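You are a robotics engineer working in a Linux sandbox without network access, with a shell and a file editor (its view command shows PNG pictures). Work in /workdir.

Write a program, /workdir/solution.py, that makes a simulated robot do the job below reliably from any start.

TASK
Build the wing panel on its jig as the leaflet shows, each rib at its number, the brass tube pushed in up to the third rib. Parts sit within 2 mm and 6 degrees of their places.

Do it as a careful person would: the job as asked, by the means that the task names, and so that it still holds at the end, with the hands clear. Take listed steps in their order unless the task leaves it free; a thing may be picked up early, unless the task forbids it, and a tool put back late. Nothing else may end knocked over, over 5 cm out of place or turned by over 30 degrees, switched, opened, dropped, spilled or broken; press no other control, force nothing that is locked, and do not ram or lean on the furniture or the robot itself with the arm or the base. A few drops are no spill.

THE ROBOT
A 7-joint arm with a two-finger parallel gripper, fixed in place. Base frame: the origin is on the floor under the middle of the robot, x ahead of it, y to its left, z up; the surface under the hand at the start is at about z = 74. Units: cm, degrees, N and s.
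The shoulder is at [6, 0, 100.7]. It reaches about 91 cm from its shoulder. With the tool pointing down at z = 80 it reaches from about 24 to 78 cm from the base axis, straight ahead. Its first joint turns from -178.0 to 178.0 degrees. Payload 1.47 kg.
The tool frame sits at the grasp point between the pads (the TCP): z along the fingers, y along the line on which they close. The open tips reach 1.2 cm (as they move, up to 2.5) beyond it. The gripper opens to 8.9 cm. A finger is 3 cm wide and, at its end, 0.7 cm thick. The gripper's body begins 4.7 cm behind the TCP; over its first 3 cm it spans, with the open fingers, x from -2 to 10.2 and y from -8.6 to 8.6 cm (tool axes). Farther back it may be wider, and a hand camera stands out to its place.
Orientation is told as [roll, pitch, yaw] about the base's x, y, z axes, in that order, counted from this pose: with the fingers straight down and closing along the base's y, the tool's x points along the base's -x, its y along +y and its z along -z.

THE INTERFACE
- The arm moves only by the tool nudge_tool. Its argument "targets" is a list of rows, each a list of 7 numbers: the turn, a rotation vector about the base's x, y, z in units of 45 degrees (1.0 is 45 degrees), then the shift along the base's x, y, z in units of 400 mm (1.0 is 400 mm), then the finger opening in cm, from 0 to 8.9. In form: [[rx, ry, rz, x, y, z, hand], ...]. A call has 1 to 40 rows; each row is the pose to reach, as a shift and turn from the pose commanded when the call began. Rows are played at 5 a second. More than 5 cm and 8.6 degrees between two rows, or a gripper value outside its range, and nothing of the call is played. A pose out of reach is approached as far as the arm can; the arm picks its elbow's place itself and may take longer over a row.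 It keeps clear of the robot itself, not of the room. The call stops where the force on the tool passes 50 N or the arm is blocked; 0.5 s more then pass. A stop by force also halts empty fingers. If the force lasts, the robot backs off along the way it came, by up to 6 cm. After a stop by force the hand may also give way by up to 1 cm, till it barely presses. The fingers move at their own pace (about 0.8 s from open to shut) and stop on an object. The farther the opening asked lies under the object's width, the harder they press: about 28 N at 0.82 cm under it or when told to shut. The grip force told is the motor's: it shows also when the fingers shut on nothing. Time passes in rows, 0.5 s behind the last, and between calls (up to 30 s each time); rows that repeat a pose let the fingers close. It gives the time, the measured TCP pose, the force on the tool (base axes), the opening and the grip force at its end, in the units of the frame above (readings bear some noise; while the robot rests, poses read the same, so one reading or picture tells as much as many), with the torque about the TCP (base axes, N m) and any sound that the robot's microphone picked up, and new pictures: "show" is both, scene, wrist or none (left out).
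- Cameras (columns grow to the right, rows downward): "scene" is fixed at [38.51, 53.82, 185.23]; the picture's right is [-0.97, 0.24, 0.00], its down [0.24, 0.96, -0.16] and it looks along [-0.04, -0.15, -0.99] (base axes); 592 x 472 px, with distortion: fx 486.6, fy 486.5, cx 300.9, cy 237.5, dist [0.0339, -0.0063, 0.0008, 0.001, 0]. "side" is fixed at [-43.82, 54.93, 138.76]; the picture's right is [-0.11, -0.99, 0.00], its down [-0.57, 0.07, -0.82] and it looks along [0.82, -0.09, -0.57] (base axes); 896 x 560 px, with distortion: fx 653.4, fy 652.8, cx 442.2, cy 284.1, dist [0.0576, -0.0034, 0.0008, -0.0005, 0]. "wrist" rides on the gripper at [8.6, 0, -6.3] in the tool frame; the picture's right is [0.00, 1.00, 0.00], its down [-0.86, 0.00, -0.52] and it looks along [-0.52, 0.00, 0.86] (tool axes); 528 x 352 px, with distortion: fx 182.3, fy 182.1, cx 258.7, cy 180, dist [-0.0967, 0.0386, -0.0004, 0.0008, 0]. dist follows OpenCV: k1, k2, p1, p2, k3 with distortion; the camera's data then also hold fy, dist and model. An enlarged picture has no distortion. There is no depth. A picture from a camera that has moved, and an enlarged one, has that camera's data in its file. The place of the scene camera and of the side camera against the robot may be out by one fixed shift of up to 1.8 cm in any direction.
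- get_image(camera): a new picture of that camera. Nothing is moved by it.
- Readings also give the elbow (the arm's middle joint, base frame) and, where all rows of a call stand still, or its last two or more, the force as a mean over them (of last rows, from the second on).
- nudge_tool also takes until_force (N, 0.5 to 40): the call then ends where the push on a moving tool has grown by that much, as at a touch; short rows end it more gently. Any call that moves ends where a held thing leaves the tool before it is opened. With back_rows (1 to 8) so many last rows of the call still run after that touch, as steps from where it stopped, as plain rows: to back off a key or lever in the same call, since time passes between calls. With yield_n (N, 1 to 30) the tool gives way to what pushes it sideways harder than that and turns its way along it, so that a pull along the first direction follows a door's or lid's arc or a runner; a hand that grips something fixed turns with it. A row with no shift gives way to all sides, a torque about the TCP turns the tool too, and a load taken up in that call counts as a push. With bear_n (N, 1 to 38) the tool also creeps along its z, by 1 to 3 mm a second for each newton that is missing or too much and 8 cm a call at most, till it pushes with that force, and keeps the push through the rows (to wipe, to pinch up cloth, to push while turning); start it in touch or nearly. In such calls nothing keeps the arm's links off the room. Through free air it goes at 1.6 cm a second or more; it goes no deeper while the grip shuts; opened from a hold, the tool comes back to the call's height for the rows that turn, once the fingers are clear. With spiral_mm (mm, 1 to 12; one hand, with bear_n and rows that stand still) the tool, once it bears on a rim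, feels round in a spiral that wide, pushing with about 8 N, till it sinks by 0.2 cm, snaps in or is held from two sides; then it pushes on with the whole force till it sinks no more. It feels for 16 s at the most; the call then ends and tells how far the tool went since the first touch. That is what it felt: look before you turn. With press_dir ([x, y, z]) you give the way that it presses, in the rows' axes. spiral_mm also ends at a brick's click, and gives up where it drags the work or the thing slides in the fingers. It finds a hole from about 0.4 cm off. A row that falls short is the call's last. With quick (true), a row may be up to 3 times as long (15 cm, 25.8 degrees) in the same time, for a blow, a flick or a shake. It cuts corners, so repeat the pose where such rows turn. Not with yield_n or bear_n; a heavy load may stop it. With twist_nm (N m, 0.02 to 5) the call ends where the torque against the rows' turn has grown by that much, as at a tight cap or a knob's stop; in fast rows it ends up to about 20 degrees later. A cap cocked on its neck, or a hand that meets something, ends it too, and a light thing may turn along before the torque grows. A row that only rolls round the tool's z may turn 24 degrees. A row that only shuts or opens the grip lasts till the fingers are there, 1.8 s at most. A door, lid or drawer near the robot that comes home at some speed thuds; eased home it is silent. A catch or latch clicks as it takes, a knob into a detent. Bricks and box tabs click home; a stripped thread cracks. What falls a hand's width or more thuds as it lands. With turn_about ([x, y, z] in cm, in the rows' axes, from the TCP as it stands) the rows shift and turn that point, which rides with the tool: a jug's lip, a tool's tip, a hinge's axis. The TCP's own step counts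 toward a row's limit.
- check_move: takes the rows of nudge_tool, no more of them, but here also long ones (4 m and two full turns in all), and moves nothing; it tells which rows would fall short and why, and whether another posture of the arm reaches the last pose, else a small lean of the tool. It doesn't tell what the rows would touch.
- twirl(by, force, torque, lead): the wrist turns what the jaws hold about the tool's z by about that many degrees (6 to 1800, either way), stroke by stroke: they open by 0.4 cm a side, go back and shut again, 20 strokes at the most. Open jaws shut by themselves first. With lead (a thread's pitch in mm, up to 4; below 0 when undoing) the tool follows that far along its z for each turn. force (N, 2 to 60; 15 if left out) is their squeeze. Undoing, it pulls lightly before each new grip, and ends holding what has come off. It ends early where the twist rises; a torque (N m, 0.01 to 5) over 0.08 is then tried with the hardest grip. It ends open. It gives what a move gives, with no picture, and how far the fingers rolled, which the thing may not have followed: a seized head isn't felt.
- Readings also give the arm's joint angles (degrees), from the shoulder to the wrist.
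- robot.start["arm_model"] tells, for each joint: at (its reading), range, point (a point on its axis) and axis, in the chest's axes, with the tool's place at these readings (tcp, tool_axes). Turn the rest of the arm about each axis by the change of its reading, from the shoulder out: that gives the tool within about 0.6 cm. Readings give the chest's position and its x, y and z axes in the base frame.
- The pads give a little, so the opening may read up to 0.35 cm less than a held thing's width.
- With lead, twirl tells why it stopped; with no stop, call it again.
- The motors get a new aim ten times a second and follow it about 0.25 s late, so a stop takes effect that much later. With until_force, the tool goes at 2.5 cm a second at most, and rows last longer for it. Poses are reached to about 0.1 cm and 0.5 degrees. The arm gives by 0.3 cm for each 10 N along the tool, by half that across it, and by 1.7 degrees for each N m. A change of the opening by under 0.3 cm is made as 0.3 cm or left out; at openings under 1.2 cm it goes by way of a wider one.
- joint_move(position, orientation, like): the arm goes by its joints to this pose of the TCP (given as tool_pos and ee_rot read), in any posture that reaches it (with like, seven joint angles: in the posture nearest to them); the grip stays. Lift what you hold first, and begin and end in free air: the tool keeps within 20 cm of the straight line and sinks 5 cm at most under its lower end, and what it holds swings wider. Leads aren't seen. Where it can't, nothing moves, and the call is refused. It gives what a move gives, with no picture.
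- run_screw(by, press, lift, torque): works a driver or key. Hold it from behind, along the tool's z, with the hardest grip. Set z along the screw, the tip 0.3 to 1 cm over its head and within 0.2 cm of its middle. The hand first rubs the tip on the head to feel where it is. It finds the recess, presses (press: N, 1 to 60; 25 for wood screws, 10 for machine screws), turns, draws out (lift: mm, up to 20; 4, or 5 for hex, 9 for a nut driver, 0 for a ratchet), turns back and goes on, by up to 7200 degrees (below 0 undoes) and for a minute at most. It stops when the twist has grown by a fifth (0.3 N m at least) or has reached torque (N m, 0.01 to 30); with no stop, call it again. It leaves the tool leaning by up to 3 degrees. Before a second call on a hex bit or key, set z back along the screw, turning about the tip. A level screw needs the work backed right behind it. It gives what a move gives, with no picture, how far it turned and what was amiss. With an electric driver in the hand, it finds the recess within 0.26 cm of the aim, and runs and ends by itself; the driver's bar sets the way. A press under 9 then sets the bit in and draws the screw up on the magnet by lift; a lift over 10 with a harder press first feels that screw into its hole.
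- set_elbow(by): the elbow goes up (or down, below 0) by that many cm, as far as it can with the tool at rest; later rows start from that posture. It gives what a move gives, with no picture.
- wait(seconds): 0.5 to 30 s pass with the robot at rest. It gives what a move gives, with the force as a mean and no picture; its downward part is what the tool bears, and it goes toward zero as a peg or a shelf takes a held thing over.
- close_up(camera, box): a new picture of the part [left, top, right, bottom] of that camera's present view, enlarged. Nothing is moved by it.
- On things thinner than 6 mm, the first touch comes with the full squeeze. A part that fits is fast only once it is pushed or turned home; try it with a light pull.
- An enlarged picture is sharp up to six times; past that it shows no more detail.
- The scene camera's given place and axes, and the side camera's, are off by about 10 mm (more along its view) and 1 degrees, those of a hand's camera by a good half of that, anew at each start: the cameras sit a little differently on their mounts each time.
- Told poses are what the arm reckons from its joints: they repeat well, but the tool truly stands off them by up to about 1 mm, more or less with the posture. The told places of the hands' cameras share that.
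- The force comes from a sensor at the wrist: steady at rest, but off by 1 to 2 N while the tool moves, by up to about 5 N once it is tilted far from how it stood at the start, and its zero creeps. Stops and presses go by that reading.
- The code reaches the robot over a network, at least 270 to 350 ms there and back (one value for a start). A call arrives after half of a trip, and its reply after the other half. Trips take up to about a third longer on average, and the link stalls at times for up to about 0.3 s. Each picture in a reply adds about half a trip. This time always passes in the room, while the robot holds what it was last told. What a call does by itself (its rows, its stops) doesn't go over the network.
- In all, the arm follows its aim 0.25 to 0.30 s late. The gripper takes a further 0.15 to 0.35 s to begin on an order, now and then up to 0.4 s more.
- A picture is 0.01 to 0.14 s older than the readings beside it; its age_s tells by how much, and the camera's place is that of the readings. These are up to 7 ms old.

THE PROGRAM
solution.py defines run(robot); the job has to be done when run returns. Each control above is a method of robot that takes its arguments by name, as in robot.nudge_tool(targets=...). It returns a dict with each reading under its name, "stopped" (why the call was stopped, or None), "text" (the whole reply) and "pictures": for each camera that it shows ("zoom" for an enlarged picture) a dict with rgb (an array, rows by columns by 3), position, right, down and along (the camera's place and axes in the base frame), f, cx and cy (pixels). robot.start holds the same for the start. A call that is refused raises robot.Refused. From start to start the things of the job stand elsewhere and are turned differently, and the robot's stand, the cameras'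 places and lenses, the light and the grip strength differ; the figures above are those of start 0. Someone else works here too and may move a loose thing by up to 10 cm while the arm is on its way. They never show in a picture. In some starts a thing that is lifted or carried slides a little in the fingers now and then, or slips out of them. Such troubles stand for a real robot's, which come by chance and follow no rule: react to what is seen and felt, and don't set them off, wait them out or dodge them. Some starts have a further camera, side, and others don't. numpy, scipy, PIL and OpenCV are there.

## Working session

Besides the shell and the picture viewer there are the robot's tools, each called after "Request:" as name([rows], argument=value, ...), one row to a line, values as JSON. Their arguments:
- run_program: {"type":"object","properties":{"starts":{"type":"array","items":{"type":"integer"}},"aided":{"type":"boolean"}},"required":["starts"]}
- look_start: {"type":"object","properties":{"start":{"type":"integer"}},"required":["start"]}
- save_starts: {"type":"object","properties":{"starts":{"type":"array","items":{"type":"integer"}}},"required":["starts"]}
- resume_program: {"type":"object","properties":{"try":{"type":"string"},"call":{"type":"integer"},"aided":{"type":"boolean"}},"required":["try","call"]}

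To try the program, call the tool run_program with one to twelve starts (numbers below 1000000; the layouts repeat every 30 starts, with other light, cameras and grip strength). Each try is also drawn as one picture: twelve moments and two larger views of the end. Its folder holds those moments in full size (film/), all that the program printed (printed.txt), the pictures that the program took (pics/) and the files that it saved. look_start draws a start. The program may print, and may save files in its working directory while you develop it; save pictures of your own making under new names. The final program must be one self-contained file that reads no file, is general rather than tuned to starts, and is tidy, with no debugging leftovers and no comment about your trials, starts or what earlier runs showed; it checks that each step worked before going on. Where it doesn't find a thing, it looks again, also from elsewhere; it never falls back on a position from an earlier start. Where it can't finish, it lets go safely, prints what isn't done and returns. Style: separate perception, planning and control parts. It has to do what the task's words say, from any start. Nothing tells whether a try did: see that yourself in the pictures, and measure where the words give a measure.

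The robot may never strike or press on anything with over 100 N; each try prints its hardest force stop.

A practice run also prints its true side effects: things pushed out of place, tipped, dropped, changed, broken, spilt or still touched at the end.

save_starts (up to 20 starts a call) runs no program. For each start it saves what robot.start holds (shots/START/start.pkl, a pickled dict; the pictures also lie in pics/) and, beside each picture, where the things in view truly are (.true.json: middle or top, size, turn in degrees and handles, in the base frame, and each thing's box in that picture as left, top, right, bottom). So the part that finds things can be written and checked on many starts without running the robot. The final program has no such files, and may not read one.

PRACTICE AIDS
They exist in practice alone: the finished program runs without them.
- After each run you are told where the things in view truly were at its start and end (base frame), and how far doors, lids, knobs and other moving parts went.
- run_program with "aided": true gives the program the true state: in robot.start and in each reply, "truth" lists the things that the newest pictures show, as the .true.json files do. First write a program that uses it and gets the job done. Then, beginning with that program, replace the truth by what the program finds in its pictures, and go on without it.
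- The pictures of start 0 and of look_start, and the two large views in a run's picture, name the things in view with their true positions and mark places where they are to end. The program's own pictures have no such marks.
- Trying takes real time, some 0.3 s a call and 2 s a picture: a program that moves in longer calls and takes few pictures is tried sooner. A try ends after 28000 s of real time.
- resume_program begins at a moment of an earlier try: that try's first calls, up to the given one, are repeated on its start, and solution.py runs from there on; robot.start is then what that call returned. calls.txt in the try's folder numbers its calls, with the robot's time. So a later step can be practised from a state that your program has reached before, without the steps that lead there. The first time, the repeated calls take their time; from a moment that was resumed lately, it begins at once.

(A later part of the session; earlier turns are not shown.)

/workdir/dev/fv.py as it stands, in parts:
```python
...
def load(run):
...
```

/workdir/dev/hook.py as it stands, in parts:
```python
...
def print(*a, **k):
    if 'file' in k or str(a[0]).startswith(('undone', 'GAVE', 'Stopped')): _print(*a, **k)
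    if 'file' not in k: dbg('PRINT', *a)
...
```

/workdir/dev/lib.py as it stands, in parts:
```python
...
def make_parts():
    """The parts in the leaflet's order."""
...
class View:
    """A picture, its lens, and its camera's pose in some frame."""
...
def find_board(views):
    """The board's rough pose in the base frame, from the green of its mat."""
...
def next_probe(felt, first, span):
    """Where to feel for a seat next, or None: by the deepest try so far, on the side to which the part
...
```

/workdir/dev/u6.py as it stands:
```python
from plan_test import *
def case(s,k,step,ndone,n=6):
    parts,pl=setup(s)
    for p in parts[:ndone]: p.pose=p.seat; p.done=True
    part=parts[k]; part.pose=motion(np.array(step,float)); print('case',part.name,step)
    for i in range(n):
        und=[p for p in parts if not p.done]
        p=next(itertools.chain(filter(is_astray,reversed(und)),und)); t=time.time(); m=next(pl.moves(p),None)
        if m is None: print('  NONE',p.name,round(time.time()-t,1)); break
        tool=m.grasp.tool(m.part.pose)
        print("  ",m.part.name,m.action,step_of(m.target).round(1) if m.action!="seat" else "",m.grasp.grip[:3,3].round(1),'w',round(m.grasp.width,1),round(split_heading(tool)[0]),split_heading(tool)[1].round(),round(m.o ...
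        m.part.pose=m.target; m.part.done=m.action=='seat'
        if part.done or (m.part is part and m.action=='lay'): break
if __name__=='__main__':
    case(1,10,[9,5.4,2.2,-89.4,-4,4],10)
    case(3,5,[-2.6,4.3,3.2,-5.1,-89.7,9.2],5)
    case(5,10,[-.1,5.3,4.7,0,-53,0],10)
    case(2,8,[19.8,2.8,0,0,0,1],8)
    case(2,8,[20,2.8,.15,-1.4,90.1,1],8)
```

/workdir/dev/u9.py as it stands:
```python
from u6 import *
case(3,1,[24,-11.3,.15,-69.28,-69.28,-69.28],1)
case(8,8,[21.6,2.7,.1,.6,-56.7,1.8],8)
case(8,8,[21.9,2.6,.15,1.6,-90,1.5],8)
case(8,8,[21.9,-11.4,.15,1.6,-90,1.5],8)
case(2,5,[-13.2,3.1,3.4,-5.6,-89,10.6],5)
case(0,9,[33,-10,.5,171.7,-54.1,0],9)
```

```bash
cd /workdir; cat dev/u7.py | head -30; (timeout 500 python3 dev/w6.py 2>&1 | cut -c1-260 | tail -9)
```

```text
import sys; sys.path.insert(0,'/workdir/dev')
from fv import *
np.set_printoptions(precision=2,suppress=True)
ims=[]
get=load(sys.argv[1])
for k in sys.argv[2:]:
    f=get(int(k)); part=next(p for p in PARTS if p.name==f['part'])
    t=time.time(); p=locate(f['views'],part,f['guess'],f['bodies'])
    print(k,part.name,'old',step_of(f['pose']).round(1),'new',None if p is None else step_of(p).round(1),'t %.1f'%(time.time()-t))
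    if p is not None:
        for flip in (0,180):
            g=fit_part(f['views'],part,p@turn('x',flip),resting_play(part),f['bodies']); print('   flip',flip,round(g.match,2),g.count, round(fit_apart(f['views'],part.shape,p@turn('x',flip),resting_play(part),f['bodies']).match,2))
        for v in f['views']: ims.append(overlay(v,[(part.shape,p)],f['bodies'],.8,None))
mont(ims,'/workdir/v/m.png',3)
(5.2, -53.7) s0 s0 s0 s10 s0 s0 s0 s5 s0 s0 l25 s0 s0 s0 t0 trim[4.5 1.7] trim[-0.   1.7] trim[4.5 1.7] | 180/15 180/0 90/0 180/0 90/15 0/15 180/15 90/15 0/0 - 90/15 0/15 180/15 90/15 - 2
(10.2, -43.7) s0 s0 s0 s0 s0 s0 s0 s0 s0 s0 s0 s0 s0 s0 t0 trim[4.5 1.7] trim[-0.   1.7] trim[4.5 1.7] | 180/15 180/10 90/0 180/0 90/0 0/0 180/15 90/15 0/0 180/0 90/0 0/0 180/15 90/15 - 2
(16, -37) s0 s0 s0 s0 s0 s0 s0 s0 s0 s0 s0 s0 s0 s0 t0 trim[4.5 1.7] trim[-0.   1.7] trim[4.5 1.7] | 180/15 180/10 90/0 180/0 90/0 0/0 180/15 90/15 0/0 180/0 90/0 0/0 180/15 90/15 - 2
(21, -42) s0 s0 s0 s30 s0 s0 s0 s10 s0 s0 s0 s0 s0 s0 t0 trim[4.5 1.7] trim[-0.   1.7] trim[4.5 1.7] | 180/15 180/0 90/0 180/0 90/0 0/0 180/30 90/30 - 180/0 90/0 0/0 180/30 90/30 - 2
(1, -37) l20 s0 s0 s0 s0 s0 s0 s0 s0 s0 s0 s0 s0 l20 t0 trim[4.5 1.7] trim[-0.   1.7] trim[4.5 1.7] | 180/15 180/10 90/0 180/0 90/0 0/0 180/0 90/0 0/0 180/0 90/0 0/0 180/15 90/15 0/0 4
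(0, -43.7) s0 s0 s0 s0 s0 s0 s0 s0 s0 s0 s0 s0 s0 s0 t0 trim[4.5 1.7] trim[-0.   1.7] trim[4.5 1.7] | 180/15 180/10 90/0 180/0 90/0 0/0 180/0 90/0 0/0 180/0 90/0 0/0 180/15 90/15 0/0 2
(-5, -42) s0 s0 s0 s0 s0 s0 s0 s0 s0 s0 l0 s0 s0 s0 t0 trim[4.5 1.7] trim[-0.   1.7] trim[4.5 1.7] | 180/15 180/10 90/0 180/0 90/0 0/0 180/0 90/0 0/0 180/0 90/0 0/15 180/15 90/15 0/0 2
(26, -37) s0 s0 s0 s40 s0 s0 s0 s15 s0 s0 s0 s0 s0 s0 t0 trim[4.5 1.7] trim[-0.   1.7] trim[4.5 1.7] | 180/30 180/0 90/0 180/0 90/0 0/0 180/30 90/30 - 180/0 90/0 0/0 180/30 90/42 - 3
(20, -48.7) s0 s0 s10 s40 s0 s0 s0 s25 s0 s0 s0 s0 s0 s0 t0 trim[4.5 1.7] trim[-0.   1.7] trim[4.5 1.7] | 180/30 180/15 90/0 180/0 90/0 0/0 180/30 90/30 - 180/0 90/0 0/0 180/30 90/42 - 2
```

```bash
cd /workdir; grep -n "locate\|search" runs/027_start16/debug.txt runs/027_start20/debug.txt runs/027_start17/debug.txt | cut -c1-220 | head -30; timeout 400 python3 dev/u9.py 2>&1 | tail -20 | cut -c1-200
```

```text
runs/027_start16/debug.txt:13:[42]   fit#11 search servo
runs/027_start16/debug.txt:14:[42]   fit#12 search servo mount
runs/027_start16/debug.txt:15:[49]   fit#13 search servo
runs/027_start16/debug.txt:16:[56]   fit#14 locate servo guess [ 48.1   9.7  -0.5 -28.7 -79.4  41.6] -> [48.2  9.9 -0.1 -0.6 -0.4 12.2] t 9.8
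runs/027_start16/debug.txt:17:[56]   fit#15 search servo mount
runs/027_start16/debug.txt:18:[63]   fit#16 locate servo mount guess [ 45.7   2.9   0.2  16.7  26.8 -16.7] -> [ 45.8   3.    0.2  -3.9  33.3 -11.8] t 14.0
runs/027_start16/debug.txt:129:[363]   fit#93 locate servo mount guess [ 45.7   3.    0.2  -3.2  33.1 -11.6] -> None t 11.1
runs/027_start16/debug.txt:130:[372]   fit#94 search servo mount
runs/027_start16/debug.txt:131:[379]   fit#95 locate servo mount guess [ 50.9  -3.6  -0.6 136.7 -39.8 -23.5] -> [ 51.4  -4.4  -1.   -0.    0.2 -28.6] t 7.9
runs/027_start20/debug.txt:13:[39]   fit#11 search servo
runs/027_start20/debug.txt:14:[39]   fit#12 search servo mount
runs/027_start20/debug.txt:15:[46]   fit#13 locate servo mount guess [ 25.6  -8.5   0.6  -8.2  -2.2 -40.1] -> [ 25.6  -8.5   0.6  -0.4   0.2 -41.8] t 6.9
runs/027_start20/debug.txt:16:[53]   fit#14 search servo
runs/027_start20/debug.txt:17:[60]   fit#15 locate servo guess [ 47.2   4.9  -0.6 126.7  32.5  19.7] -> [  47.1    4.9   -0.1    0.1   -0.3 -108.2] t 10.0
runs/027_start20/debug.txt:88:[278]   fit#58 search rib W7
runs/027_start20/debug.txt:89:[285]   fit#59 search rib W7
runs/027_start20/debug.txt:90:[292]   fit#60 locate rib W7 guess [  45.9    4.9   -1.  -116.6  -16.5 -111. ] -> None t 8.2
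runs/027_start20/debug.txt:91:[299]   fit#61 search rib W7
runs/027_start20/debug.txt:92:[306]   fit#62 search rib W7
runs/027_start20/debug.txt:93:[311]   fit#63 locate rib W7 guess [-35.6   2.1   0.6   1.3 -10.9   0.3] -> [-35.9   2.    0.6  -0.5   0.2  -0. ] t 5.3
runs/027_start20/debug.txt:137:[411]   fit#97 locate servo mount guess [ 25.7  -8.5   0.6  -1.1   0.5 -41.8] -> [ 24.8 -13.7   0.6  -0.7   0.2 -19.1] t 7.5
runs/027_start20/debug.txt:138:[418]   fit#98 locate servo mount guess [ 24.8 -13.7   0.6  -0.7   0.2 -19.1] -> [ 24.8 -13.7   0.6  -0.3   0.2 -19.1] t 7.2
runs/027_start20/debug.txt:151:[471]   fit#106 locate servo guess [33.  -9.9  1.4 -0.  -0.2  0. ] -> [32.9 -9.8  1.4 -0.1  0.2 -0.4] t 10.3
runs/027_start20/debug.txt:212:[628]   fit#152 locate joiner tube guess [-33.4 -11.    1.4  -0.    0.1   0.1] -> [-33.6 -11.    1.4  -0.    0.1   0. ] t 2.4
runs/027_start20/debug.txt:221:[659]   fit#155 locate joiner tube guess [-32.2 -10.9   1.4   0.   -0.    0.1] -> [-32.4 -10.9   1.4  -0.   -0.   -0.2] t 2.2
runs/027_start20/debug.txt:235:[698]   fit#161 locate joiner tube guess [-32.2 -11.    1.7  -0.    0.1   0.1] -> [-32.3 -10.9   1.4   0.    0.3  -0.1] t 4.0
runs/027_start20/debug.txt:284:[745]   fit#205 locate joiner tube guess [-26.2   1.7   0.3   0.1   0.3  -0.1] -> [-28.4   0.9   0.3   0.    0.4  -8.1] t 4.3
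runs/027_start20/debug.txt:330:[800]   fit#248 locate joiner tube guess [ 33.  -10.    1.4   0.  -19.4   0.1] -> None t 4.1
runs/027_start20/debug.txt:331:[807]   fit#249 search joiner tube
runs/027_start20/debug.txt:332:[814]   fit#250 locate joiner tube guess [ 33.  -10.1   0.3  -0.   -0.3  -0.1] -> [ 33.1 -10.1   0.3   0.   -0.3   0.6] t 3.8
case rib W1 [24, -11.3, 0.15, -69.28, -69.28, -69.28]
   servo mount lay [ 33.  -15.    0.6   0.    0.    0. ] [0.  0.  2.2] w 2.0 -89 [0. 0. 0.] 3.3 False t 10.1
   rib W1 lay [ 32.7   3.3   1.3   0.  -90.    0. ] [ 2.5 -0.   1.2] w 2.4 -180 [0. 0. 0.] 3.7 True t 0.2
case rib W8 [21.6, 2.7, 0.1, 0.6, -56.7, 1.8]
   rib W8 shove [ 22.1 -12.1   0.1   0.6 -56.7   1.8] [2.  8.7 1.4] w 0 2 [-0.  0.  0.] 0.0 False t 7.1
   rib W8 lay [25.5  2.   0.6  0.   0.   0. ] [0.  0.6 4.6] w 0.3 88 [-15. -31.   0.] 1.8 False t 0.6
case rib W8 [21.9, 2.6, 0.15, 1.6, -90, 1.5]
   rib W8 shove [ 22.3  -9.2   0.2   1.6 -90.    1.5] [2.4 8.8 0.3] w 0 2 [-0.  0.  0.] 0.0 True t 1.5
   rib W8 lay [ 27.5   3.3   1.3   0.  -90.    0. ] [2.5 0.  1.2] w 2.4 92 [ 0. -0.  0.] 3.0 True t 0.1
case rib W8 [21.9, -11.4, 0.15, 1.6, -90, 1.5]
   rib W8 lay [ 27.5   3.3   1.3   0.  -90.    0. ] [2.5 0.  1.2] w 2.4 92 [ 0. -0.  0.] 3.7 True t 0.1
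case rib W5 [-13.2, 3.1, 3.4, -5.6, -89, 10.6]
   rib W5 lay [ 35.   -8.8   5.5  49.5 -93.7  93.7] [ 2.4 -5.2  0.8] w 1.6 93 [24.  2.  0.] 2.9 True t 0.9
case servo mount [33, -10, 0.5, 171.7, -54.1, 0]
   servo mount lay [ 33.  -10.    2.9 107.3 -33.8 107.3] [ 0.2  0.  -2.2] w 2.0 145 [36. 51.  0.] 3.3 False t 0.1
```

```bash
cd /workdir; timeout 500 python3 dev/u7.py 027_start20 13 15 63 205 250 2>&1 | grep -v flip | cut -c1-200; python3 - <<'E'
import sys; sys.path.insert(0,'/workdir/dev')
import pickle, numpy as np
import lib, importlib.util
sp=importlib.util.spec_from_file_location('old','/tmp/before.py'); old=importlib.util.module_from_spec(sp); sys.modules['old']=old; sp.loader.exec_module(old)
st=pickle.load(open('/workdir/runs/027_start20/cp_cal.pkl','rb'))['start']
a=lib.find_board([lib.View(p) for p in st['pictures'].values()]); b=old.find_board([old.View(p) for p in st['pictures'].values()])
print(np.abs(a-b).max())
felt=[(np.array([0.,0.]),.9,np.array([.5,-1])),(np.array([0.08,0.]),.6,np.array([-1,1.]))]
for span in ((4,4),(0,4),(2,0)): print(lib.next_probe(felt,np.zeros(2),span),old.next_probe(felt,np.zeros(2),span))
print(all(np.allclose(p.shape.points,q.shape.points) for p,q in zip(lib.make_parts(),old.make_parts())))
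E
tail -20 solution.py
```

```text
13 servo mount old [ 25.6  -8.5   0.6  -0.4   0.2 -41.8] new [ 25.6  -8.5   0.6  -0.4   0.2 -41.8] t 5.8
15 servo old [  47.1    4.9   -0.1    0.1   -0.3 -108.2] new [  47.1    4.9   -0.1    0.1   -0.3 -108.2] t 8.2
63 rib W7 old [-35.9   2.    0.6  -0.5   0.2  -0. ] new [-35.9   2.    0.6  -0.5   0.2  -0. ] t 4.6
205 joiner tube old [-28.4   0.9   0.3   0.    0.4  -8.1] new [-28.4   0.9   0.3   0.    0.4  -8.1] t 3.5
250 joiner tube old [ 33.1 -10.1   0.3   0.   -0.3   0.6] new [ 33.1 -10.1   0.3   0.   -0.3   0.6] t 3.4
0.0
[0.   0.08] [0.   0.08]
[0.   0.08] [0.   0.08]
[-0.08  0.  ] [-0.08  0.  ]
True
            if all(part.done for part in self.parts):
                self.scout.review()

    def withdraw(self):
        """Leaves the hand empty and clear of the work."""
        if self.pilot.held:
            self.fitter.unload()
        if self.pilot.planner.shoulder is not None:
            self.pilot.travel(self.pilot.planner.clear_pose())


def run(robot):
    job = Job(robot)
    for step in (job.build, job.withdraw):
        try:
            step()
        except (Trouble, robot.Refused) as trouble:
            print(f"Stopped: {trouble}.")
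    undone = [part.name for part in job.parts if not part.done]
    print("Not in place: " + ", ".join(undone) if undone else "The wing panel is built.")
```

Request:
run_program(starts=[22,23,24,25,26,27,28,29,125,127])

```text
start 22: the program ran to its end; ended at 1664 s after 899 calls; force stops 0; side effects: none; picture: runs/028_start22/film.png
truly, at the start (base frame, cm): panel rib middle [62.7, 27.8, 77.3], turned -45.0 degrees; panel rib middle [19.0, 70.9, 77.3], turned -45.0 degrees; panel rib middle [11.4, 78.0, 77.3], turned -45.0 degrees; panel rib middle [69.2, 19.6, 77.3], turned -45.0 degrees; panel rib middle [21.9, 66.4, 77.3], turned -45.0 degrees; panel rib middle [65.0, 22.8, 77.3], turned -45.0 degrees; panel rib middle [14.0, 73.3, 77.3], turned -45.0 degrees; panel rib middle [57.1, 29.6, 77.3], turned -45.0 degrees; spruce spar middle [26.0, 34.5, 77.0], turned -45.0 degrees; spruce spar middle [28.2, 36.7, 77.0], turned -45.0 degrees; carbon stringer middle [30.4, 38.9, 76.9], turned -45.0 degrees; carbon stringer middle [32.6, 41.1, 76.9], turned -45.0 degrees; servo mount middle [46.8, 25.0, 76.0], turned 160.0 degrees; aileron servo middle [51.3, 27.6, 76.9], turned 55.0 degrees; joiner tube middle [6.4, 60.1, 76.9], turned -45.0 degrees; wing board middle [36.8, 45.3, 75.5], turned -45.0 degrees
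truly, at the end (base frame, cm): panel rib middle [30.8, 61.5, 79.3], turned -45.0 degrees; panel rib middle [33.7, 58.1, 79.3], turned -45.0 degrees; panel rib middle [36.6, 54.7, 79.3], turned -45.0 degrees; panel rib middle [39.6, 51.2, 79.3], turned -45.0 degrees; panel rib middle [42.5, 47.8, 79.3], turned -45.0 degrees; panel rib middle [45.4, 44.3, 79.3], turned -45.0 degrees; panel rib middle [48.3, 40.9, 79.3], turned -45.0 degrees; panel rib middle [51.2, 37.4, 79.3], turned -45.0 degrees; spruce spar middle [39.2, 47.6, 80.2], turned -45.0 degrees; spruce spar middle [39.1, 47.6, 78.4], turned -45.0 degrees; carbon stringer middle [37.0, 45.4, 79.8], turned -45.0 degrees; carbon stringer middle [42.1, 50.6, 79.3], turned -45.0 degrees; servo mount middle [40.6, 49.1, 79.0], turned 135.0 degrees; aileron servo middle [40.6, 49.1, 79.6], turned -45.0 degrees; joiner tube middle [28.8, 55.7, 79.1], turned -45.0 degrees; wing jig middle [41.4, 49.9, 77.1], turned -45.0 degrees
joiner tube: it is not in line with the hole
joiner tube: it is not in line with the hole
The wing panel is built.

start 23: the program ran to its end; ended at 1907 s after 944 calls; force stops 0; side effects: none; picture: runs/028_start23/film.png
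truly, at the start (base frame, cm): panel rib middle [48.9, -24.7, 77.3], turned -90.0 degrees; panel rib middle [48.6, 36.7, 77.3], turned -90.0 degrees; panel rib middle [48.2, 47.1, 77.3], turned -90.0 degrees; panel rib middle [47.8, -35.1, 77.3], turned -90.0 degrees; panel rib middle [47.5, 31.5, 77.3], turned -90.0 degrees; panel rib middle [47.1, -29.9, 77.3], turned -90.0 degrees; panel rib middle [46.7, 41.9, 77.3], turned -90.0 degrees; panel rib middle [46.3, -19.5, 77.3], turned -90.0 degrees; spruce spar middle [27.8, 6.0, 77.0], turned -90.0 degrees; spruce spar middle [30.9, 6.0, 77.0], turned -90.0 degrees; carbon stringer middle [34.0, 6.0, 76.9], turned -90.0 degrees; carbon stringer middle [37.1, 6.0, 76.9], turned -90.0 degrees; servo mount middle [36.5, -40.3, 74.5], turned 2.0 degrees; aileron servo middle [47.9, -42.0, 74.6], turned -13.0 degrees; joiner tube middle [32.0, 38.0, 76.9], turned -90.0 degrees; wing jig middle [49.5, 6.0, 77.1], turned -90.0 degrees
truly, at the end (base frame, cm): panel rib middle [48.9, -24.7, 77.3], turned -90.0 degrees; panel rib middle [48.6, 36.7, 77.3], turned -90.0 degrees; panel rib middle [48.2, 47.1, 77.3], turned -90.0 degrees; panel rib middle [47.8, -35.1, 77.3], turned -90.0 degrees; panel rib middle [47.5, 31.5, 77.3], turned -90.0 degrees; panel rib middle [47.1, -29.9, 77.3], turned -90.0 degrees; panel rib middle [46.7, 41.9, 77.3], turned -90.0 degrees; panel rib middle [46.3, -19.5, 77.3], turned -90.0 degrees; spruce spar middle [27.8, 6.0, 77.0], turned -90.0 degrees; spruce spar middle [46.2, 5.5, 79.2], turned -90.0 degrees; carbon stringer middle [46.2, 5.4, 78.7], turned -90.0 degrees; carbon stringer middle [37.1, 6.0, 76.9], turned -90.0 degrees; servo mount middle [36.5, -40.3, 74.5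], turned 2.0 degrees; aileron servo middle [47.9, -42.0, 74.6], turned -13.0 degrees; joiner tube middle [32.0, 38.0, 76.9], turned -90.0 degrees; wing jig middle [49.5, 6.0, 77.1], turned -90.0 degrees
Stopped: the rib W1 could not be fitted.
Not in place: rib W1, rib W2, rib W3, rib W4, rib W5, rib W6, rib W7, rib W8, servo mount, servo, rear stringer, front stringer, upper spar, joiner tube

start 24: the program ran to its end; ended at 1303 s after 688 calls; force stops 0; side effects: none; picture: runs/028_start24/film.png
truly, at the start (base frame, cm): panel rib middle [55.6, 20.7, 77.3], turned -45.0 degrees; panel rib middle [11.9, 63.8, 77.3], turned -45.0 degrees; panel rib middle [4.3, 70.9, 77.3], turned -45.0 degrees; panel rib middle [62.2, 12.5, 77.3], turned -45.0 degrees; panel rib middle [14.8, 59.4, 77.3], turned -45.0 degrees; panel rib middle [58.0, 15.7, 77.3], turned -45.0 degrees; panel rib middle [6.9, 66.2, 77.3], turned -45.0 degrees; panel rib middle [50.1, 22.5, 77.3], turned -45.0 degrees; spruce spar middle [18.9, 27.4, 77.0], turned -45.0 degrees; spruce spar middle [21.1, 29.6, 77.0], turned -45.0 degrees; carbon stringer middle [23.3, 31.8, 76.9], turned -45.0 degrees; carbon stringer middle [25.5, 34.0, 76.9], turned -45.0 degrees; servo mount middle [53.8, 4.0, 76.0], turned 158.0 degrees; aileron servo middle [66.2, 6.5, 75.4], turned 94.0 degrees; joiner tube middle [-0.7, 53.0, 76.9], turned -45.0 degrees; wing board middle [29.7, 38.2, 75.5], turned -45.0 degrees
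truly, at the end (base frame, cm): panel rib middle [23.8, 54.5, 79.3], turned -45.0 degrees; panel rib middle [26.6, 51.1, 79.3], turned -45.0 degrees; panel rib middle [29.6, 47.6, 79.3], turned -45.0 degrees; panel rib middle [32.5, 44.2, 79.3], turned -45.0 degrees; panel rib middle [35.4, 40.7, 79.3], turned -45.0 degrees; panel rib middle [38.3, 37.3, 79.3], turned -45.0 degrees; panel rib middle [41.3, 33.8, 79.3], turned -45.0 degrees; panel rib middle [44.2, 30.4, 79.3], turned -45.0 degrees; spruce spar middle [32.1, 40.6, 80.2], turned -45.0 degrees; spruce spar middle [32.0, 40.6, 78.4], turned -45.0 degrees; carbon stringer middle [29.9, 38.4, 79.8], turned -45.0 degrees; carbon stringer middle [35.1, 43.5, 79.3], turned -45.0 degrees; servo mount middle [33.5, 42.1, 79.0], turned 135.0 degrees; aileron servo middle [33.6, 42.1, 79.6], turned -45.0 degrees; joiner tube middle [21.8, 48.6, 79.1], turned -45.0 degrees; wing jig middle [34.3, 42.8, 77.1], turned -45.0 degrees
The wing panel is built.

start 25: the program ran to its end; ended at 2009 s after 1012 calls; force stops 0; side effects: none; picture: runs/028_start25/film.png
truly, at the start (base frame, cm): panel rib middle [48.5, 27.8, 77.3], turned -45.0 degrees; panel rib middle [4.8, 70.9, 77.3], turned -45.0 degrees; panel rib middle [-2.8, 78.0, 77.3], turned -45.0 degrees; panel rib middle [55.1, 19.6, 77.3], turned -45.0 degrees; panel rib middle [7.7, 66.4, 77.3], turned -45.0 degrees; panel rib middle [50.9, 22.8, 77.3], turned -45.0 degrees; panel rib middle [-0.2, 73.3, 77.3], turned -45.0 degrees; panel rib middle [43.0, 29.6, 77.3], turned -45.0 degrees; spruce spar middle [11.9, 34.5, 77.0], turned -45.0 degrees; spruce spar middle [14.1, 36.7, 77.0], turned -45.0 degrees; carbon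 stringer middle [16.3, 38.9, 76.9], turned -45.0 degrees; carbon stringer middle [18.4, 41.1, 76.9], turned -45.0 degrees; servo mount middle [36.8, 14.4, 76.0], turned 57.0 degrees; aileron servo middle [57.1, 31.5, 76.9], turned -62.0 degrees; joiner tube middle [-7.8, 60.1, 76.9], turned -45.0 degrees; parts box middle [66.3, -22.3, 97.2], turned -132.0 degrees
truly, at the end (base frame, cm): panel rib middle [16.7, 61.6, 79.3], turned -45.0 degrees; panel rib middle [19.6, 58.1, 79.3], turned -45.0 degrees; panel rib middle [22.5, 54.7, 79.3], turned -45.0 degrees; panel rib middle [25.4, 51.2, 79.3], turned -45.0 degrees; panel rib middle [28.3, 47.8, 79.3], turned -45.0 degrees; panel rib middle [31.2, 44.3, 79.3], turned -45.0 degrees; panel rib middle [34.2, 40.9, 79.3], turned -45.0 degrees; panel rib middle [37.1, 37.5, 79.3], turned -45.0 degrees; spruce spar middle [25.1, 47.6, 80.2], turned -45.0 degrees; spruce spar middle [24.9, 47.7, 78.4], turned -45.0 degrees; carbon stringer middle [22.9, 45.4, 79.8], turned -45.0 degrees; carbon stringer middle [28.0, 50.6, 79.3], turned -45.0 degrees; servo mount middle [26.5, 49.1, 79.0], turned 135.0 degrees; aileron servo middle [26.5, 49.2, 79.6], turned -45.0 degrees; joiner tube middle [14.7, 55.7, 79.1], turned -45.0 degrees; wing jig middle [27.2, 49.9, 77.1], turned -45.0 degrees
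rib W2: it slipped out of the fingers
joiner tube: it is not in line with the hole
The wing panel is built.

start 26: the program ran to its end; ended at 1890 s after 987 calls; force stops 0; side effects: none; picture: runs/028_start26/film.png
truly, at the start (base frame, cm): panel rib middle [66.2, 31.3, 77.3], turned -45.0 degrees; panel rib middle [22.5, 74.4, 77.3], turned -45.0 degrees; panel rib middle [14.9, 81.5, 77.3], turned -45.0 degrees; panel rib middle [72.8, 23.2, 77.3], turned -45.0 degrees; panel rib middle [25.4, 70.0, 77.3], turned -45.0 degrees; panel rib middle [68.6, 26.3, 77.3], turned -45.0 degrees; panel rib middle [17.5, 76.8, 77.3], turned -45.0 degrees; panel rib middle [60.7, 33.1, 77.3], turned -45.0 degrees; spruce spar middle [29.5, 38.0, 77.0], turned -45.0 degrees; spruce spar middle [31.7, 40.2, 77.0], turned -45.0 degrees; carbon stringer middle [33.9, 42.4, 76.9], turned -45.0 degrees; carbon stringer middle [36.1, 44.6, 76.9], turned -45.0 degrees; servo mount middle [64.2, 11.0, 76.0], turned 124.0 degrees; aileron servo middle [57.0, 21.2, 76.9], turned -63.0 degrees; joiner tube middle [9.9, 63.6, 76.9], turned -45.0 degrees
truly, at the end (base frame, cm): panel rib middle [34.3, 65.1, 79.3], turned -45.0 degrees; panel rib middle [37.3, 61.7, 79.3], turned -45.0 degrees; panel rib middle [40.2, 58.2, 79.3], turned -45.0 degrees; panel rib middle [43.1, 54.8, 79.3], turned -45.0 degrees; panel rib middle [46.0, 51.3, 79.3], turned -45.0 degrees; panel rib middle [48.9, 47.9, 79.3], turned -45.0 degrees; panel rib middle [51.8, 44.4, 79.3], turned -45.0 degrees; panel rib middle [54.8, 41.0, 79.3], turned -45.0 degrees; spruce spar middle [42.6, 51.2, 80.2], turned -45.0 degrees; spruce spar middle [42.7, 51.1, 78.4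], turned -45.0 degrees; carbon stringer middle [40.4, 49.0, 79.9], turned -45.0 degrees; carbon stringer middle [45.7, 54.1, 79.4], turned -45.0 degrees; servo mount middle [44.2, 52.6, 79.0], turned 135.0 degrees; aileron servo middle [44.2, 52.6, 79.6], turned -45.0 degrees; joiner tube middle [32.4, 59.2, 79.1], turned -46.0 degrees; wing jig middle [44.9, 53.4, 77.1], turned -45.0 degrees
The wing panel is built.

start 27: the program ran to its end; ended at 1288 s after 647 calls; force stops 0; side effects: none; picture: runs/028_start27/film.png
truly, at the start (base frame, cm): panel rib middle [62.7, 27.8, 77.3], turned -45.0 degrees; panel rib middle [19.0, 70.9, 77.3], turned -45.0 degrees; panel rib middle [11.4, 78.0, 77.3], turned -45.0 degrees; panel rib middle [69.2, 19.6, 77.3], turned -45.0 degrees; panel rib middle [21.9, 66.4, 77.3], turned -45.0 degrees; panel rib middle [65.0, 22.8, 77.3], turned -45.0 degrees; panel rib middle [14.0, 73.3, 77.3], turned -45.0 degrees; panel rib middle [57.1, 29.6, 77.3], turned -45.0 degrees; spruce spar middle [26.0, 34.5, 77.0], turned -45.0 degrees; spruce spar middle [28.2, 36.7, 77.0], turned -45.0 degrees; carbon stringer middle [30.4, 38.9, 76.9], turned -45.0 degrees; carbon stringer middle [32.6, 41.1, 76.9], turned -45.0 degrees; servo mount middle [66.9, 12.0, 76.0], turned 76.0 degrees; aileron servo middle [63.2, 5.1, 75.4], turned 8.0 degrees; joiner tube middle [6.4, 60.1, 76.9], turned -45.0 degrees
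truly, at the end (base frame, cm): panel rib middle [30.8, 61.6, 79.3], turned -45.0 degrees; panel rib middle [33.7, 58.1, 79.3], turned -45.0 degrees; panel rib middle [36.6, 54.7, 79.3], turned -45.0 degrees; panel rib middle [39.5, 51.3, 79.3], turned -45.0 degrees; panel rib middle [42.5, 47.8, 79.3], turned -45.0 degrees; panel rib middle [45.4, 44.3, 79.3], turned -45.0 degrees; panel rib middle [48.3, 40.9, 79.3], turned -45.0 degrees; panel rib middle [51.2, 37.4, 79.3], turned -45.0 degrees; spruce spar middle [39.2, 47.6, 80.2], turned -45.0 degrees; spruce spar middle [39.1, 47.6, 78.4], turned -45.0 degrees; carbon stringer middle [37.0, 45.5, 79.8], turned -45.0 degrees; carbon stringer middle [42.2, 50.6, 79.3], turned -45.0 degrees; servo mount middle [40.6, 49.2, 79.0], turned 135.0 degrees; aileron servo middle [40.6, 49.2, 79.6], turned -45.0 degrees; joiner tube middle [28.9, 55.7, 79.1], turned -45.0 degrees; wing jig middle [41.4, 49.9, 77.1], turned -45.0 degrees
The wing panel is built.

start 28: the program ran to its end; ended at 1739 s after 920 calls; force stops 0; side effects: none; picture: runs/028_start28/film.png
truly, at the start (base frame, cm): panel rib middle [59.1, 17.2, 77.3], turned -45.0 degrees; panel rib middle [15.5, 60.3, 77.3], turned -45.0 degrees; panel rib middle [7.8, 67.4, 77.3], turned -45.0 degrees; panel rib middle [65.7, 9.0, 77.3], turned -45.0 degrees; panel rib middle [18.3, 55.8, 77.3], turned -45.0 degrees; panel rib middle [61.5, 12.2, 77.3], turned -45.0 degrees; panel rib middle [10.5, 62.7, 77.3], turned -45.0 degrees; panel rib middle [53.6, 19.0, 77.3], turned -45.0 degrees; spruce spar middle [22.5, 23.9, 77.0], turned -45.0 degrees; spruce spar middle [24.7, 26.1, 77.0], turned -45.0 degrees; carbon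 stringer middle [26.9, 28.3, 76.9], turned -45.0 degrees; carbon stringer middle [29.1, 30.5, 76.9], turned -45.0 degrees; servo mount middle [59.5, 25.8, 76.0], turned -29.0 degrees; aileron servo middle [76.1, 11.1, 74.6], turned -66.0 degrees; joiner tube middle [2.8, 49.5, 76.9], turned -45.0 degrees; parts box middle [76.8, -33.2, 112.0], turned -137.0 degrees
truly, at the end (base frame, cm): panel rib middle [27.2, 50.9, 79.3], turned -45.0 degrees; panel rib middle [30.1, 47.4, 79.3], turned -45.0 degrees; panel rib middle [33.0, 44.0, 79.3], turned -45.0 degrees; panel rib middle [35.9, 40.5, 79.3], turned -45.0 degrees; panel rib middle [38.9, 37.1, 79.3], turned -45.0 degrees; panel rib middle [41.8, 33.6, 79.3], turned -45.0 degrees; panel rib middle [44.7, 30.2, 79.3], turned -45.0 degrees; panel rib middle [47.6, 26.8, 79.3], turned -45.0 degrees; spruce spar middle [35.6, 36.9, 80.2], turned -45.0 degrees; spruce spar middle [35.6, 36.9, 78.4], turned -45.0 degrees; carbon stringer middle [33.3, 34.8, 79.8], turned -45.0 degrees; carbon stringer middle [38.5, 39.9, 79.3], turned -45.0 degrees; servo mount middle [37.0, 38.4, 79.0], turned -45.0 degrees; aileron servo middle [37.0, 38.4, 79.6], turned -45.0 degrees; joiner tube middle [25.3, 45.0, 79.1], turned -45.0 degrees; wing jig middle [37.8, 39.2, 77.1], turned -45.0 degrees
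servo: the fingers missed it
The wing panel is built.

start 29: the program ran to its end; ended at 1778 s after 961 calls; force stops 0; side effects: none; picture: runs/028_start29/film.png
truly, at the start (base frame, cm): panel rib middle [48.5, 27.8, 77.3], turned -45.0 degrees; panel rib middle [4.8, 70.9, 77.3], turned -45.0 degrees; panel rib middle [-2.8, 78.0, 77.3], turned -45.0 degrees; panel rib middle [55.1, 19.6, 77.3], turned -45.0 degrees; panel rib middle [7.7, 66.4, 77.3], turned -45.0 degrees; panel rib middle [50.9, 22.8, 77.3], turned -45.0 degrees; panel rib middle [-0.2, 73.3, 77.3], turned -45.0 degrees; panel rib middle [43.0, 29.6, 77.3], turned -45.0 degrees; spruce spar middle [11.9, 34.5, 77.0], turned -45.0 degrees; spruce spar middle [14.1, 36.7, 77.0], turned -45.0 degrees; carbon stringer middle [16.3, 38.9, 76.9], turned -45.0 degrees; carbon stringer middle [18.4, 41.1, 76.9], turned -45.0 degrees; servo mount middle [33.3, 21.1, 76.0], turned -107.0 degrees; aileron servo middle [49.9, 10.3, 76.9], turned -120.0 degrees; joiner tube middle [-7.8, 60.1, 76.9], turned -45.0 degrees; wing board middle [22.6, 45.3, 75.5], turned -45.0 degrees
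truly, at the end (base frame, cm): panel rib middle [16.6, 61.6, 79.3], turned -45.0 degrees; panel rib middle [19.6, 58.1, 79.3], turned -45.0 degrees; panel rib middle [22.5, 54.7, 79.3], turned -45.0 degrees; panel rib middle [25.4, 51.3, 79.3], turned -45.0 degrees; panel rib middle [28.3, 47.8, 79.3], turned -45.0 degrees; panel rib middle [31.2, 44.4, 79.3], turned -45.0 degrees; panel rib middle [34.1, 40.9, 79.3], turned -45.0 degrees; panel rib middle [37.0, 37.5, 79.3], turned -45.0 degrees; spruce spar middle [25.0, 47.7, 80.2], turned -45.0 degrees; spruce spar middle [24.9, 47.7, 78.4], turned -45.0 degrees; carbon stringer middle [22.8, 45.5, 79.8], turned -45.0 degrees; carbon stringer middle [27.9, 50.6, 79.3], turned -45.0 degrees; servo mount middle [26.5, 49.1, 79.0], turned -45.0 degrees; aileron servo middle [26.5, 49.1, 79.6], turned -45.0 degrees; joiner tube middle [14.7, 55.7, 79.1], turned -45.0 degrees; wing jig middle [27.2, 49.9, 77.1], turned -45.0 degrees
lower spar: it is no longer where it was
The wing panel is built.

start 125: the program ran to its end; ended at 1418 s after 719 calls; force stops 0; side effects: none; picture: runs/028_start125/film.png
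truly, at the start (base frame, cm): panel rib middle [48.5, 27.8, 77.3], turned -45.0 degrees; panel rib middle [4.8, 70.9, 77.3], turned -45.0 degrees; panel rib middle [-2.8, 78.0, 77.3], turned -45.0 degrees; panel rib middle [55.1, 19.6, 77.3], turned -45.0 degrees; panel rib middle [7.7, 66.4, 77.3], turned -45.0 degrees; panel rib middle [50.9, 22.8, 77.3], turned -45.0 degrees; panel rib middle [-0.2, 73.3, 77.3], turned -45.0 degrees; panel rib middle [43.0, 29.6, 77.3], turned -45.0 degrees; spruce spar middle [11.9, 34.5, 77.0], turned -45.0 degrees; spruce spar middle [14.1, 36.7, 77.0], turned -45.0 degrees; carbon stringer middle [16.3, 38.9, 76.9], turned -45.0 degrees; carbon stringer middle [18.4, 41.1, 76.9], turned -45.0 degrees; servo mount middle [42.8, 15.3, 76.0], turned -5.0 degrees; aileron servo middle [51.3, 10.4, 76.9], turned -9.0 degrees; joiner tube middle [-7.8, 60.1, 76.9], turned -45.0 degrees; wing board middle [22.6, 45.3, 75.5], turned -45.0 degrees
truly, at the end (base frame, cm): panel rib middle [16.6, 61.5, 79.3], turned -45.0 degrees; panel rib middle [19.5, 58.0, 79.3], turned -45.0 degrees; panel rib middle [22.4, 54.6, 79.3], turned -45.0 degrees; panel rib middle [25.3, 51.1, 79.3], turned -45.0 degrees; panel rib middle [28.3, 47.7, 79.3], turned -45.0 degrees; panel rib middle [31.2, 44.3, 79.3], turned -45.0 degrees; panel rib middle [34.1, 40.8, 79.3], turned -45.0 degrees; panel rib middle [37.0, 37.4, 79.3], turned -45.0 degrees; spruce spar middle [25.0, 47.5, 80.2], turned -45.0 degrees; spruce spar middle [25.0, 47.5, 78.4], turned -45.0 degrees; carbon stringer middle [22.8, 45.3, 79.8], turned -45.0 degrees; carbon stringer middle [27.9, 50.5, 79.3], turned -45.0 degrees; servo mount middle [26.4, 49.0, 79.0],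 turned -45.0 degrees; aileron servo middle [26.4, 48.9, 79.6], turned -45.0 degrees; joiner tube middle [14.6, 55.5, 79.1], turned -46.0 degrees; wing jig middle [27.2, 49.9, 77.1], turned -45.0 degrees
joiner tube: it is no longer where it was
The wing panel is built.

start 127: the program ran to its end; ended at 1857 s after 987 calls; force stops 0; side effects: none; picture: runs/028_start127/film.png
truly, at the start (base frame, cm): panel rib middle [59.1, 24.2, 77.3], turned -45.0 degrees; panel rib middle [15.5, 67.4, 77.3], turned -45.0 degrees; panel rib middle [7.8, 74.5, 77.3], turned -45.0 degrees; panel rib middle [65.7, 16.1, 77.3], turned -45.0 degrees; panel rib middle [18.3, 62.9, 77.3], turned -45.0 degrees; panel rib middle [61.5, 19.2, 77.3], turned -45.0 degrees; panel rib middle [10.5, 69.7, 77.3], turned -45.0 degrees; panel rib middle [53.6, 26.0, 77.3], turned -45.0 degrees; spruce spar middle [22.5, 31.0, 77.0], turned -45.0 degrees; spruce spar middle [24.7, 33.2, 77.0], turned -45.0 degrees; carbon stringer middle [26.9, 35.4, 76.9], turned -45.0 degrees; carbon stringer middle [29.1, 37.6, 76.9], turned -45.0 degrees; servo mount middle [44.0, 18.3, 76.0], turned -11.0 degrees; aileron servo middle [54.7, 31.7, 76.9], turned -122.0 degrees; joiner tube middle [2.8, 56.6, 76.9], turned -45.0 degrees; wing board middle [33.2, 41.7, 75.5], turned -45.0 degrees
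truly, at the end (base frame, cm): panel rib middle [27.3, 58.0, 79.3], turned -45.0 degrees; panel rib middle [30.2, 54.6, 79.3], turned -45.0 degrees; panel rib middle [33.1, 51.1, 79.3], turned -45.0 degrees; panel rib middle [36.0, 47.7, 79.3], turned -45.0 degrees; panel rib middle [39.0, 44.2, 79.3], turned -45.0 degrees; panel rib middle [41.8, 40.8, 79.3], turned -45.0 degrees; panel rib middle [44.8, 37.3, 79.3], turned -45.0 degrees; panel rib middle [47.7, 33.9, 79.3], turned -45.0 degrees; spruce spar middle [35.6, 44.2, 80.2], turned -45.0 degrees; spruce spar middle [35.6, 44.1, 78.4], turned -45.0 degrees; carbon stringer middle [33.4, 41.9, 79.8], turned -45.0 degrees; carbon stringer middle [38.6, 47.1, 79.3], turned -45.0 degrees; servo mount middle [37.1, 45.5, 79.0], turned -45.0 degrees; aileron servo middle [37.1, 45.6, 79.6], turned -45.0 degrees; joiner tube middle [25.3, 52.1, 79.1], turned -45.0 degrees; wing jig middle [37.8, 46.3, 77.1], turned -45.0 degrees
front stringer: it slipped out of the fingers
joiner tube: it is not in line with the hole
The wing panel is built.
```

View /workdir/runs/028_start23/film.png

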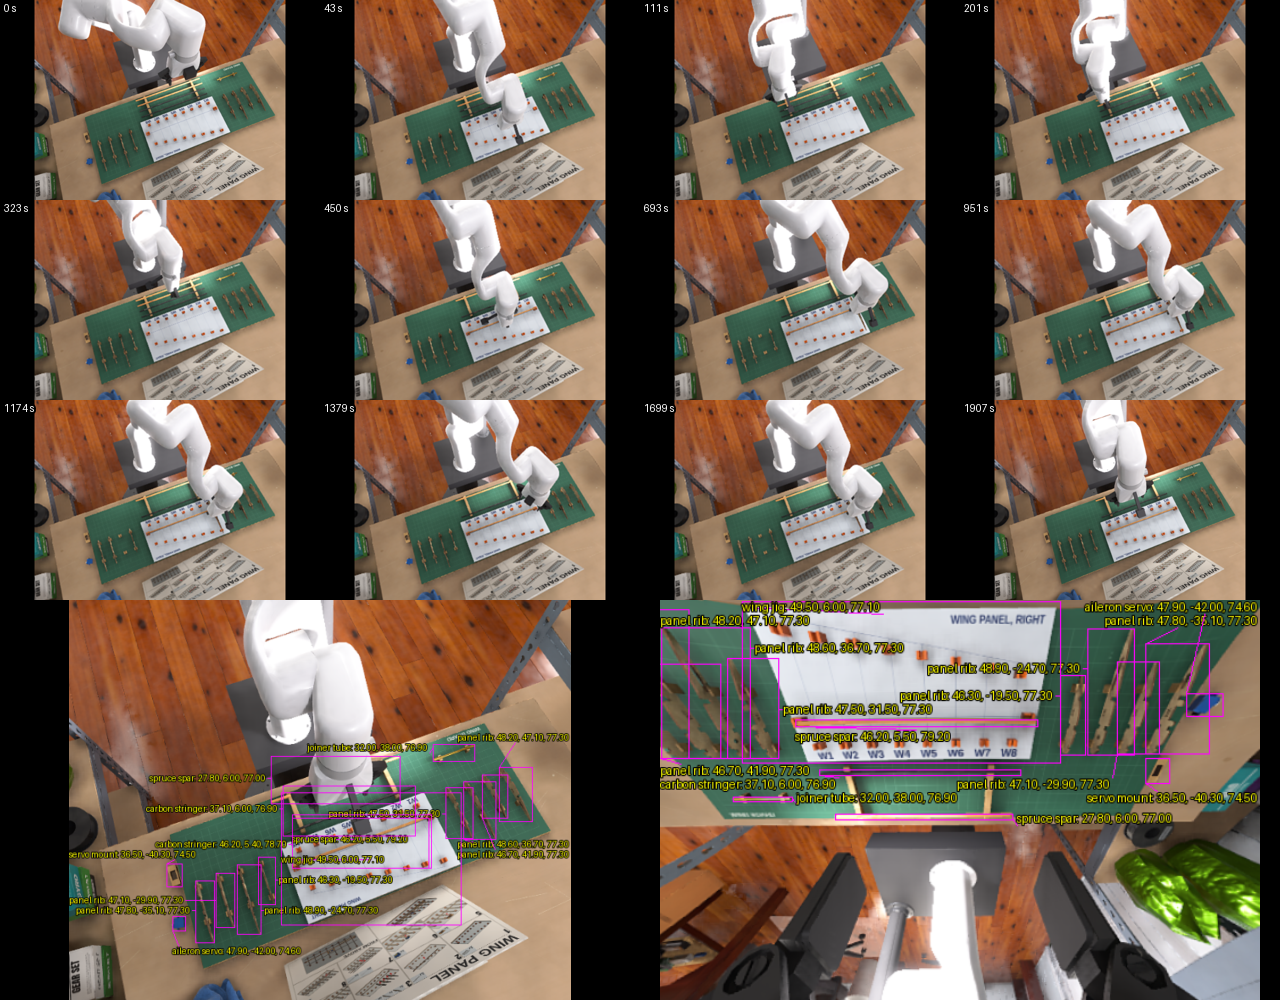

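```bash
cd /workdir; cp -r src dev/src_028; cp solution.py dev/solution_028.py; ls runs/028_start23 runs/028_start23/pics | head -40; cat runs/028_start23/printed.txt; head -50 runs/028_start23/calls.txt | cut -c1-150
```

```text
runs/028_start23:
calls.txt
film
film.png
pics
printed.txt
solution.py

runs/028_start23/pics:
000_scene.json
000_scene.png
000_side.json
000_side.png
000_wrist.json
000_wrist.png
004_wrist.json
004_wrist.png
007_wrist.json
007_wrist.png
009_wrist.json
009_wrist.png
012_wrist.json
012_wrist.png
014_wrist.json
014_wrist.png
017_wrist.json
017_wrist.png
020_wrist.json
020_wrist.png
027_wrist.json
027_wrist.png
028_zoom.json
028_zoom.png
029_zoom.json
029_zoom.png
033_zoom.json
033_zoom.png
035_zoom.json
035_zoom.png
038_zoom.json
Stopped: the rib W1 could not be fitted.
Not in place: rib W1, rib W2, rib W3, rib W4, rib W5, rib W6, rib W7, rib W8, servo mount, servo, rear stringer, front stringer, upper spar, joiner tube
1 6.0 s nudge_tool
2 7.5 s nudge_tool
3 7.8 s get_image
4 13.5 s nudge_tool
5 13.8 s get_image
6 17.8 s nudge_tool
7 18.1 s get_image
8 22.1 s nudge_tool
9 22.5 s get_image
10 26.7 s nudge_tool
11 27.1 s get_image
12 31.4 s nudge_tool
13 31.8 s get_image
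14 37.2 s nudge_tool
15 37.5 s get_image
16 40.6 s nudge_tool
17 43.4 s nudge_tool
18 45.8 s nudge_tool
19 52.1 s nudge_tool
20 52.6 s get_image
21 53.1 s close_up
22 53.7 s close_up
23 55.7 s nudge_tool
24 60.0 s nudge_tool
25 60.3 s close_up
26 64.7 s nudge_tool
27 65.0 s close_up
28 67.3 s nudge_tool
29 67.7 s close_up
30 72.4 s nudge_tool
31 72.7 s close_up
32 75.0 s nudge_tool
33 75.4 s close_up
34 84.3 s nudge_tool
35 84.6 s close_up
36 88.9 s nudge_tool
37 89.2 s close_up
38 93.5 s nudge_tool
39 93.9 s close_up
40 104.3 s nudge_tool
41 106.0 s nudge_tool
42 106.3 s close_up
43 110.6 s nudge_tool
44 110.9 s close_up
45 115.2 s nudge_tool
46 115.6 s close_up
47 133.7 s nudge_tool
48 135.4 s nudge_tool
49 135.7 s close_up
50 140.0 s nudge_tool
```

```bash
cd /workdir; ls runs/028_start23/pics/*.png | head -60 | xargs -n1 basename | tr '\n' ' '; python3 - <<'E'
import cv2,numpy as np
d='/workdir/runs/028_start23/pics/'
ims=[cv2.imread(d+n+'.png') for n in ('027_wrist','028_zoom','029_zoom')]
print([i.shape for i in ims])
ims=[cv2.resize(i,(792,528)) for i in ims]+[np.zeros((528,792,3),np.uint8)]
cv2.imwrite('/workdir/v/m.png',np.vstack([np.hstack(ims[:2]),np.hstack(ims[2:])]))
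E
cat runs/028_start23/pics/027_wrist.json; sed -n 50,140p runs/028_start23/calls.txt | awk '{printf "%s:%s:%s ", $1,$2,substr($4,1,5)}'
```

```text
000_scene.png 000_side.png 000_wrist.png 004_wrist.png 007_wrist.png 009_wrist.png 012_wrist.png 014_wrist.png 017_wrist.png 020_wrist.png 027_wrist.png 028_zoom.png 029_zoom.png 033_zoom.png 035_zoom.png 038_zoom.png 041_zoom.png 043_zoom.png 046_zoom.png 048_zoom.png 051_zoom.png 055_zoom.png 058_zoom.png 060_zoom.png 064_zoom.png 066_zoom.png 069_zoom.png 073_zoom.png 075_zoom.png 078_zoom.png 082_zoom.png 084_zoom.png 087_zoom.png 091_zoom.png 093_zoom.png 095_zoom.png 099_zoom.png 1001_zoom.png 1002_wrist.png 101_zoom.png 103_zoom.png 107_zoom.png 109_zoom.png 111_zoom.png 115_zoom.png 117_zoom.png 119_zoom.png 123_zoom.png 125_zoom.png 127_zoom.png 132_zoom.png 133_zoom.png 183_zoom.png 185_zoom.png 187_zoom.png 191_zoom.png 192_zoom.png 205_wrist.png 219_zoom.png 220_wrist.png [(352, 528, 3), (354, 528, 3), (354, 528, 3)]
{"position": [58.98, 6.33, 85.89], "right": [0.0023, -1.0, 0.0005], "down": [-0.8548, -0.0017, 0.5189], "along": [-0.5189, -0.0016, -0.8548], "f": 182.3, "cx": 258.7, "cy": 180.0, "fy": 182.1, "dist": [-0.0967, 0.0386, -0.0004, 0.0008, 0], "model": "radial", "age_s": 0.039}50:140.0:nudge 51:140.4:close 52:144.3:nudge 53:144.7:close 54:161.4:nudge 55:163.2:nudge 56:163.5:close 57:167.8:nudge 58:168.2:close 59:172.0:nudge 60:172.4:close 61:190.8:nudge 62:192.5:nudge 63:192.9:close 64:197.2:nudge 65:197.5:close 66:201.4:nudge 67:201.8:close 68:216.2:nudge 69:217.9:nudge 70:218.3:close 71:222.6:nudge 72:222.9:close 73:227.2:nudge 74:227.6:close 75:235.2:nudge 76:236.8:nudge 77:237.2:close 78:241.5:nudge 79:241.9:close 80:245.8:nudge 81:246.1:close 82:261.8:nudge 83:263.2:nudge 84:263.6:close 85:267.9:nudge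 86:268.2:close 87:272.1:nudge 88:272.4:close 89:283.4:nudge 90:285.1:nudge 91:285.5:close 92:289.7:nudge 93:290.1:close 94:294.4:nudge 95:294.7:close 96:302.9:nudge 97:304.7:nudge 98:305.1:close 99:309.4:nudge 100:309.8:close 101:314.0:nudge 102:314.4:close 103:322.9:check 104:323.3:check 105:325.4:nudge 106:325.8:close 107:326.4:close 108:329.4:nudge 109:330.5:nudge 110:332.0:nudge 111:333.3:nudge 112:334.6:nudge 113:337.7:nudge 114:339.8:nudge 115:341.1:nudge 116:342.6:nudge 117:344.4:nudge 118:346.1:nudge 119:347.6:nudge 120:348.9:nudge 121:353.2:nudge 122:354.3:nudge 123:356.6:nudge 124:357.9:nudge 125:359.2:nudge 126:360.5:nudge 127:361.8:nudge 128:364.0:nudge 129:365.3:nudge 130:366.6:nudge 131:367.9:nudge 132:369.2:nudge 133:371.5:nudge 134:372.8:nudge 135:374.1:nudge 136:375.4:nudge 137:376.9:nudge 138:379.3:nudge 139:380.6:nudge 140:381.9:nudge 
```

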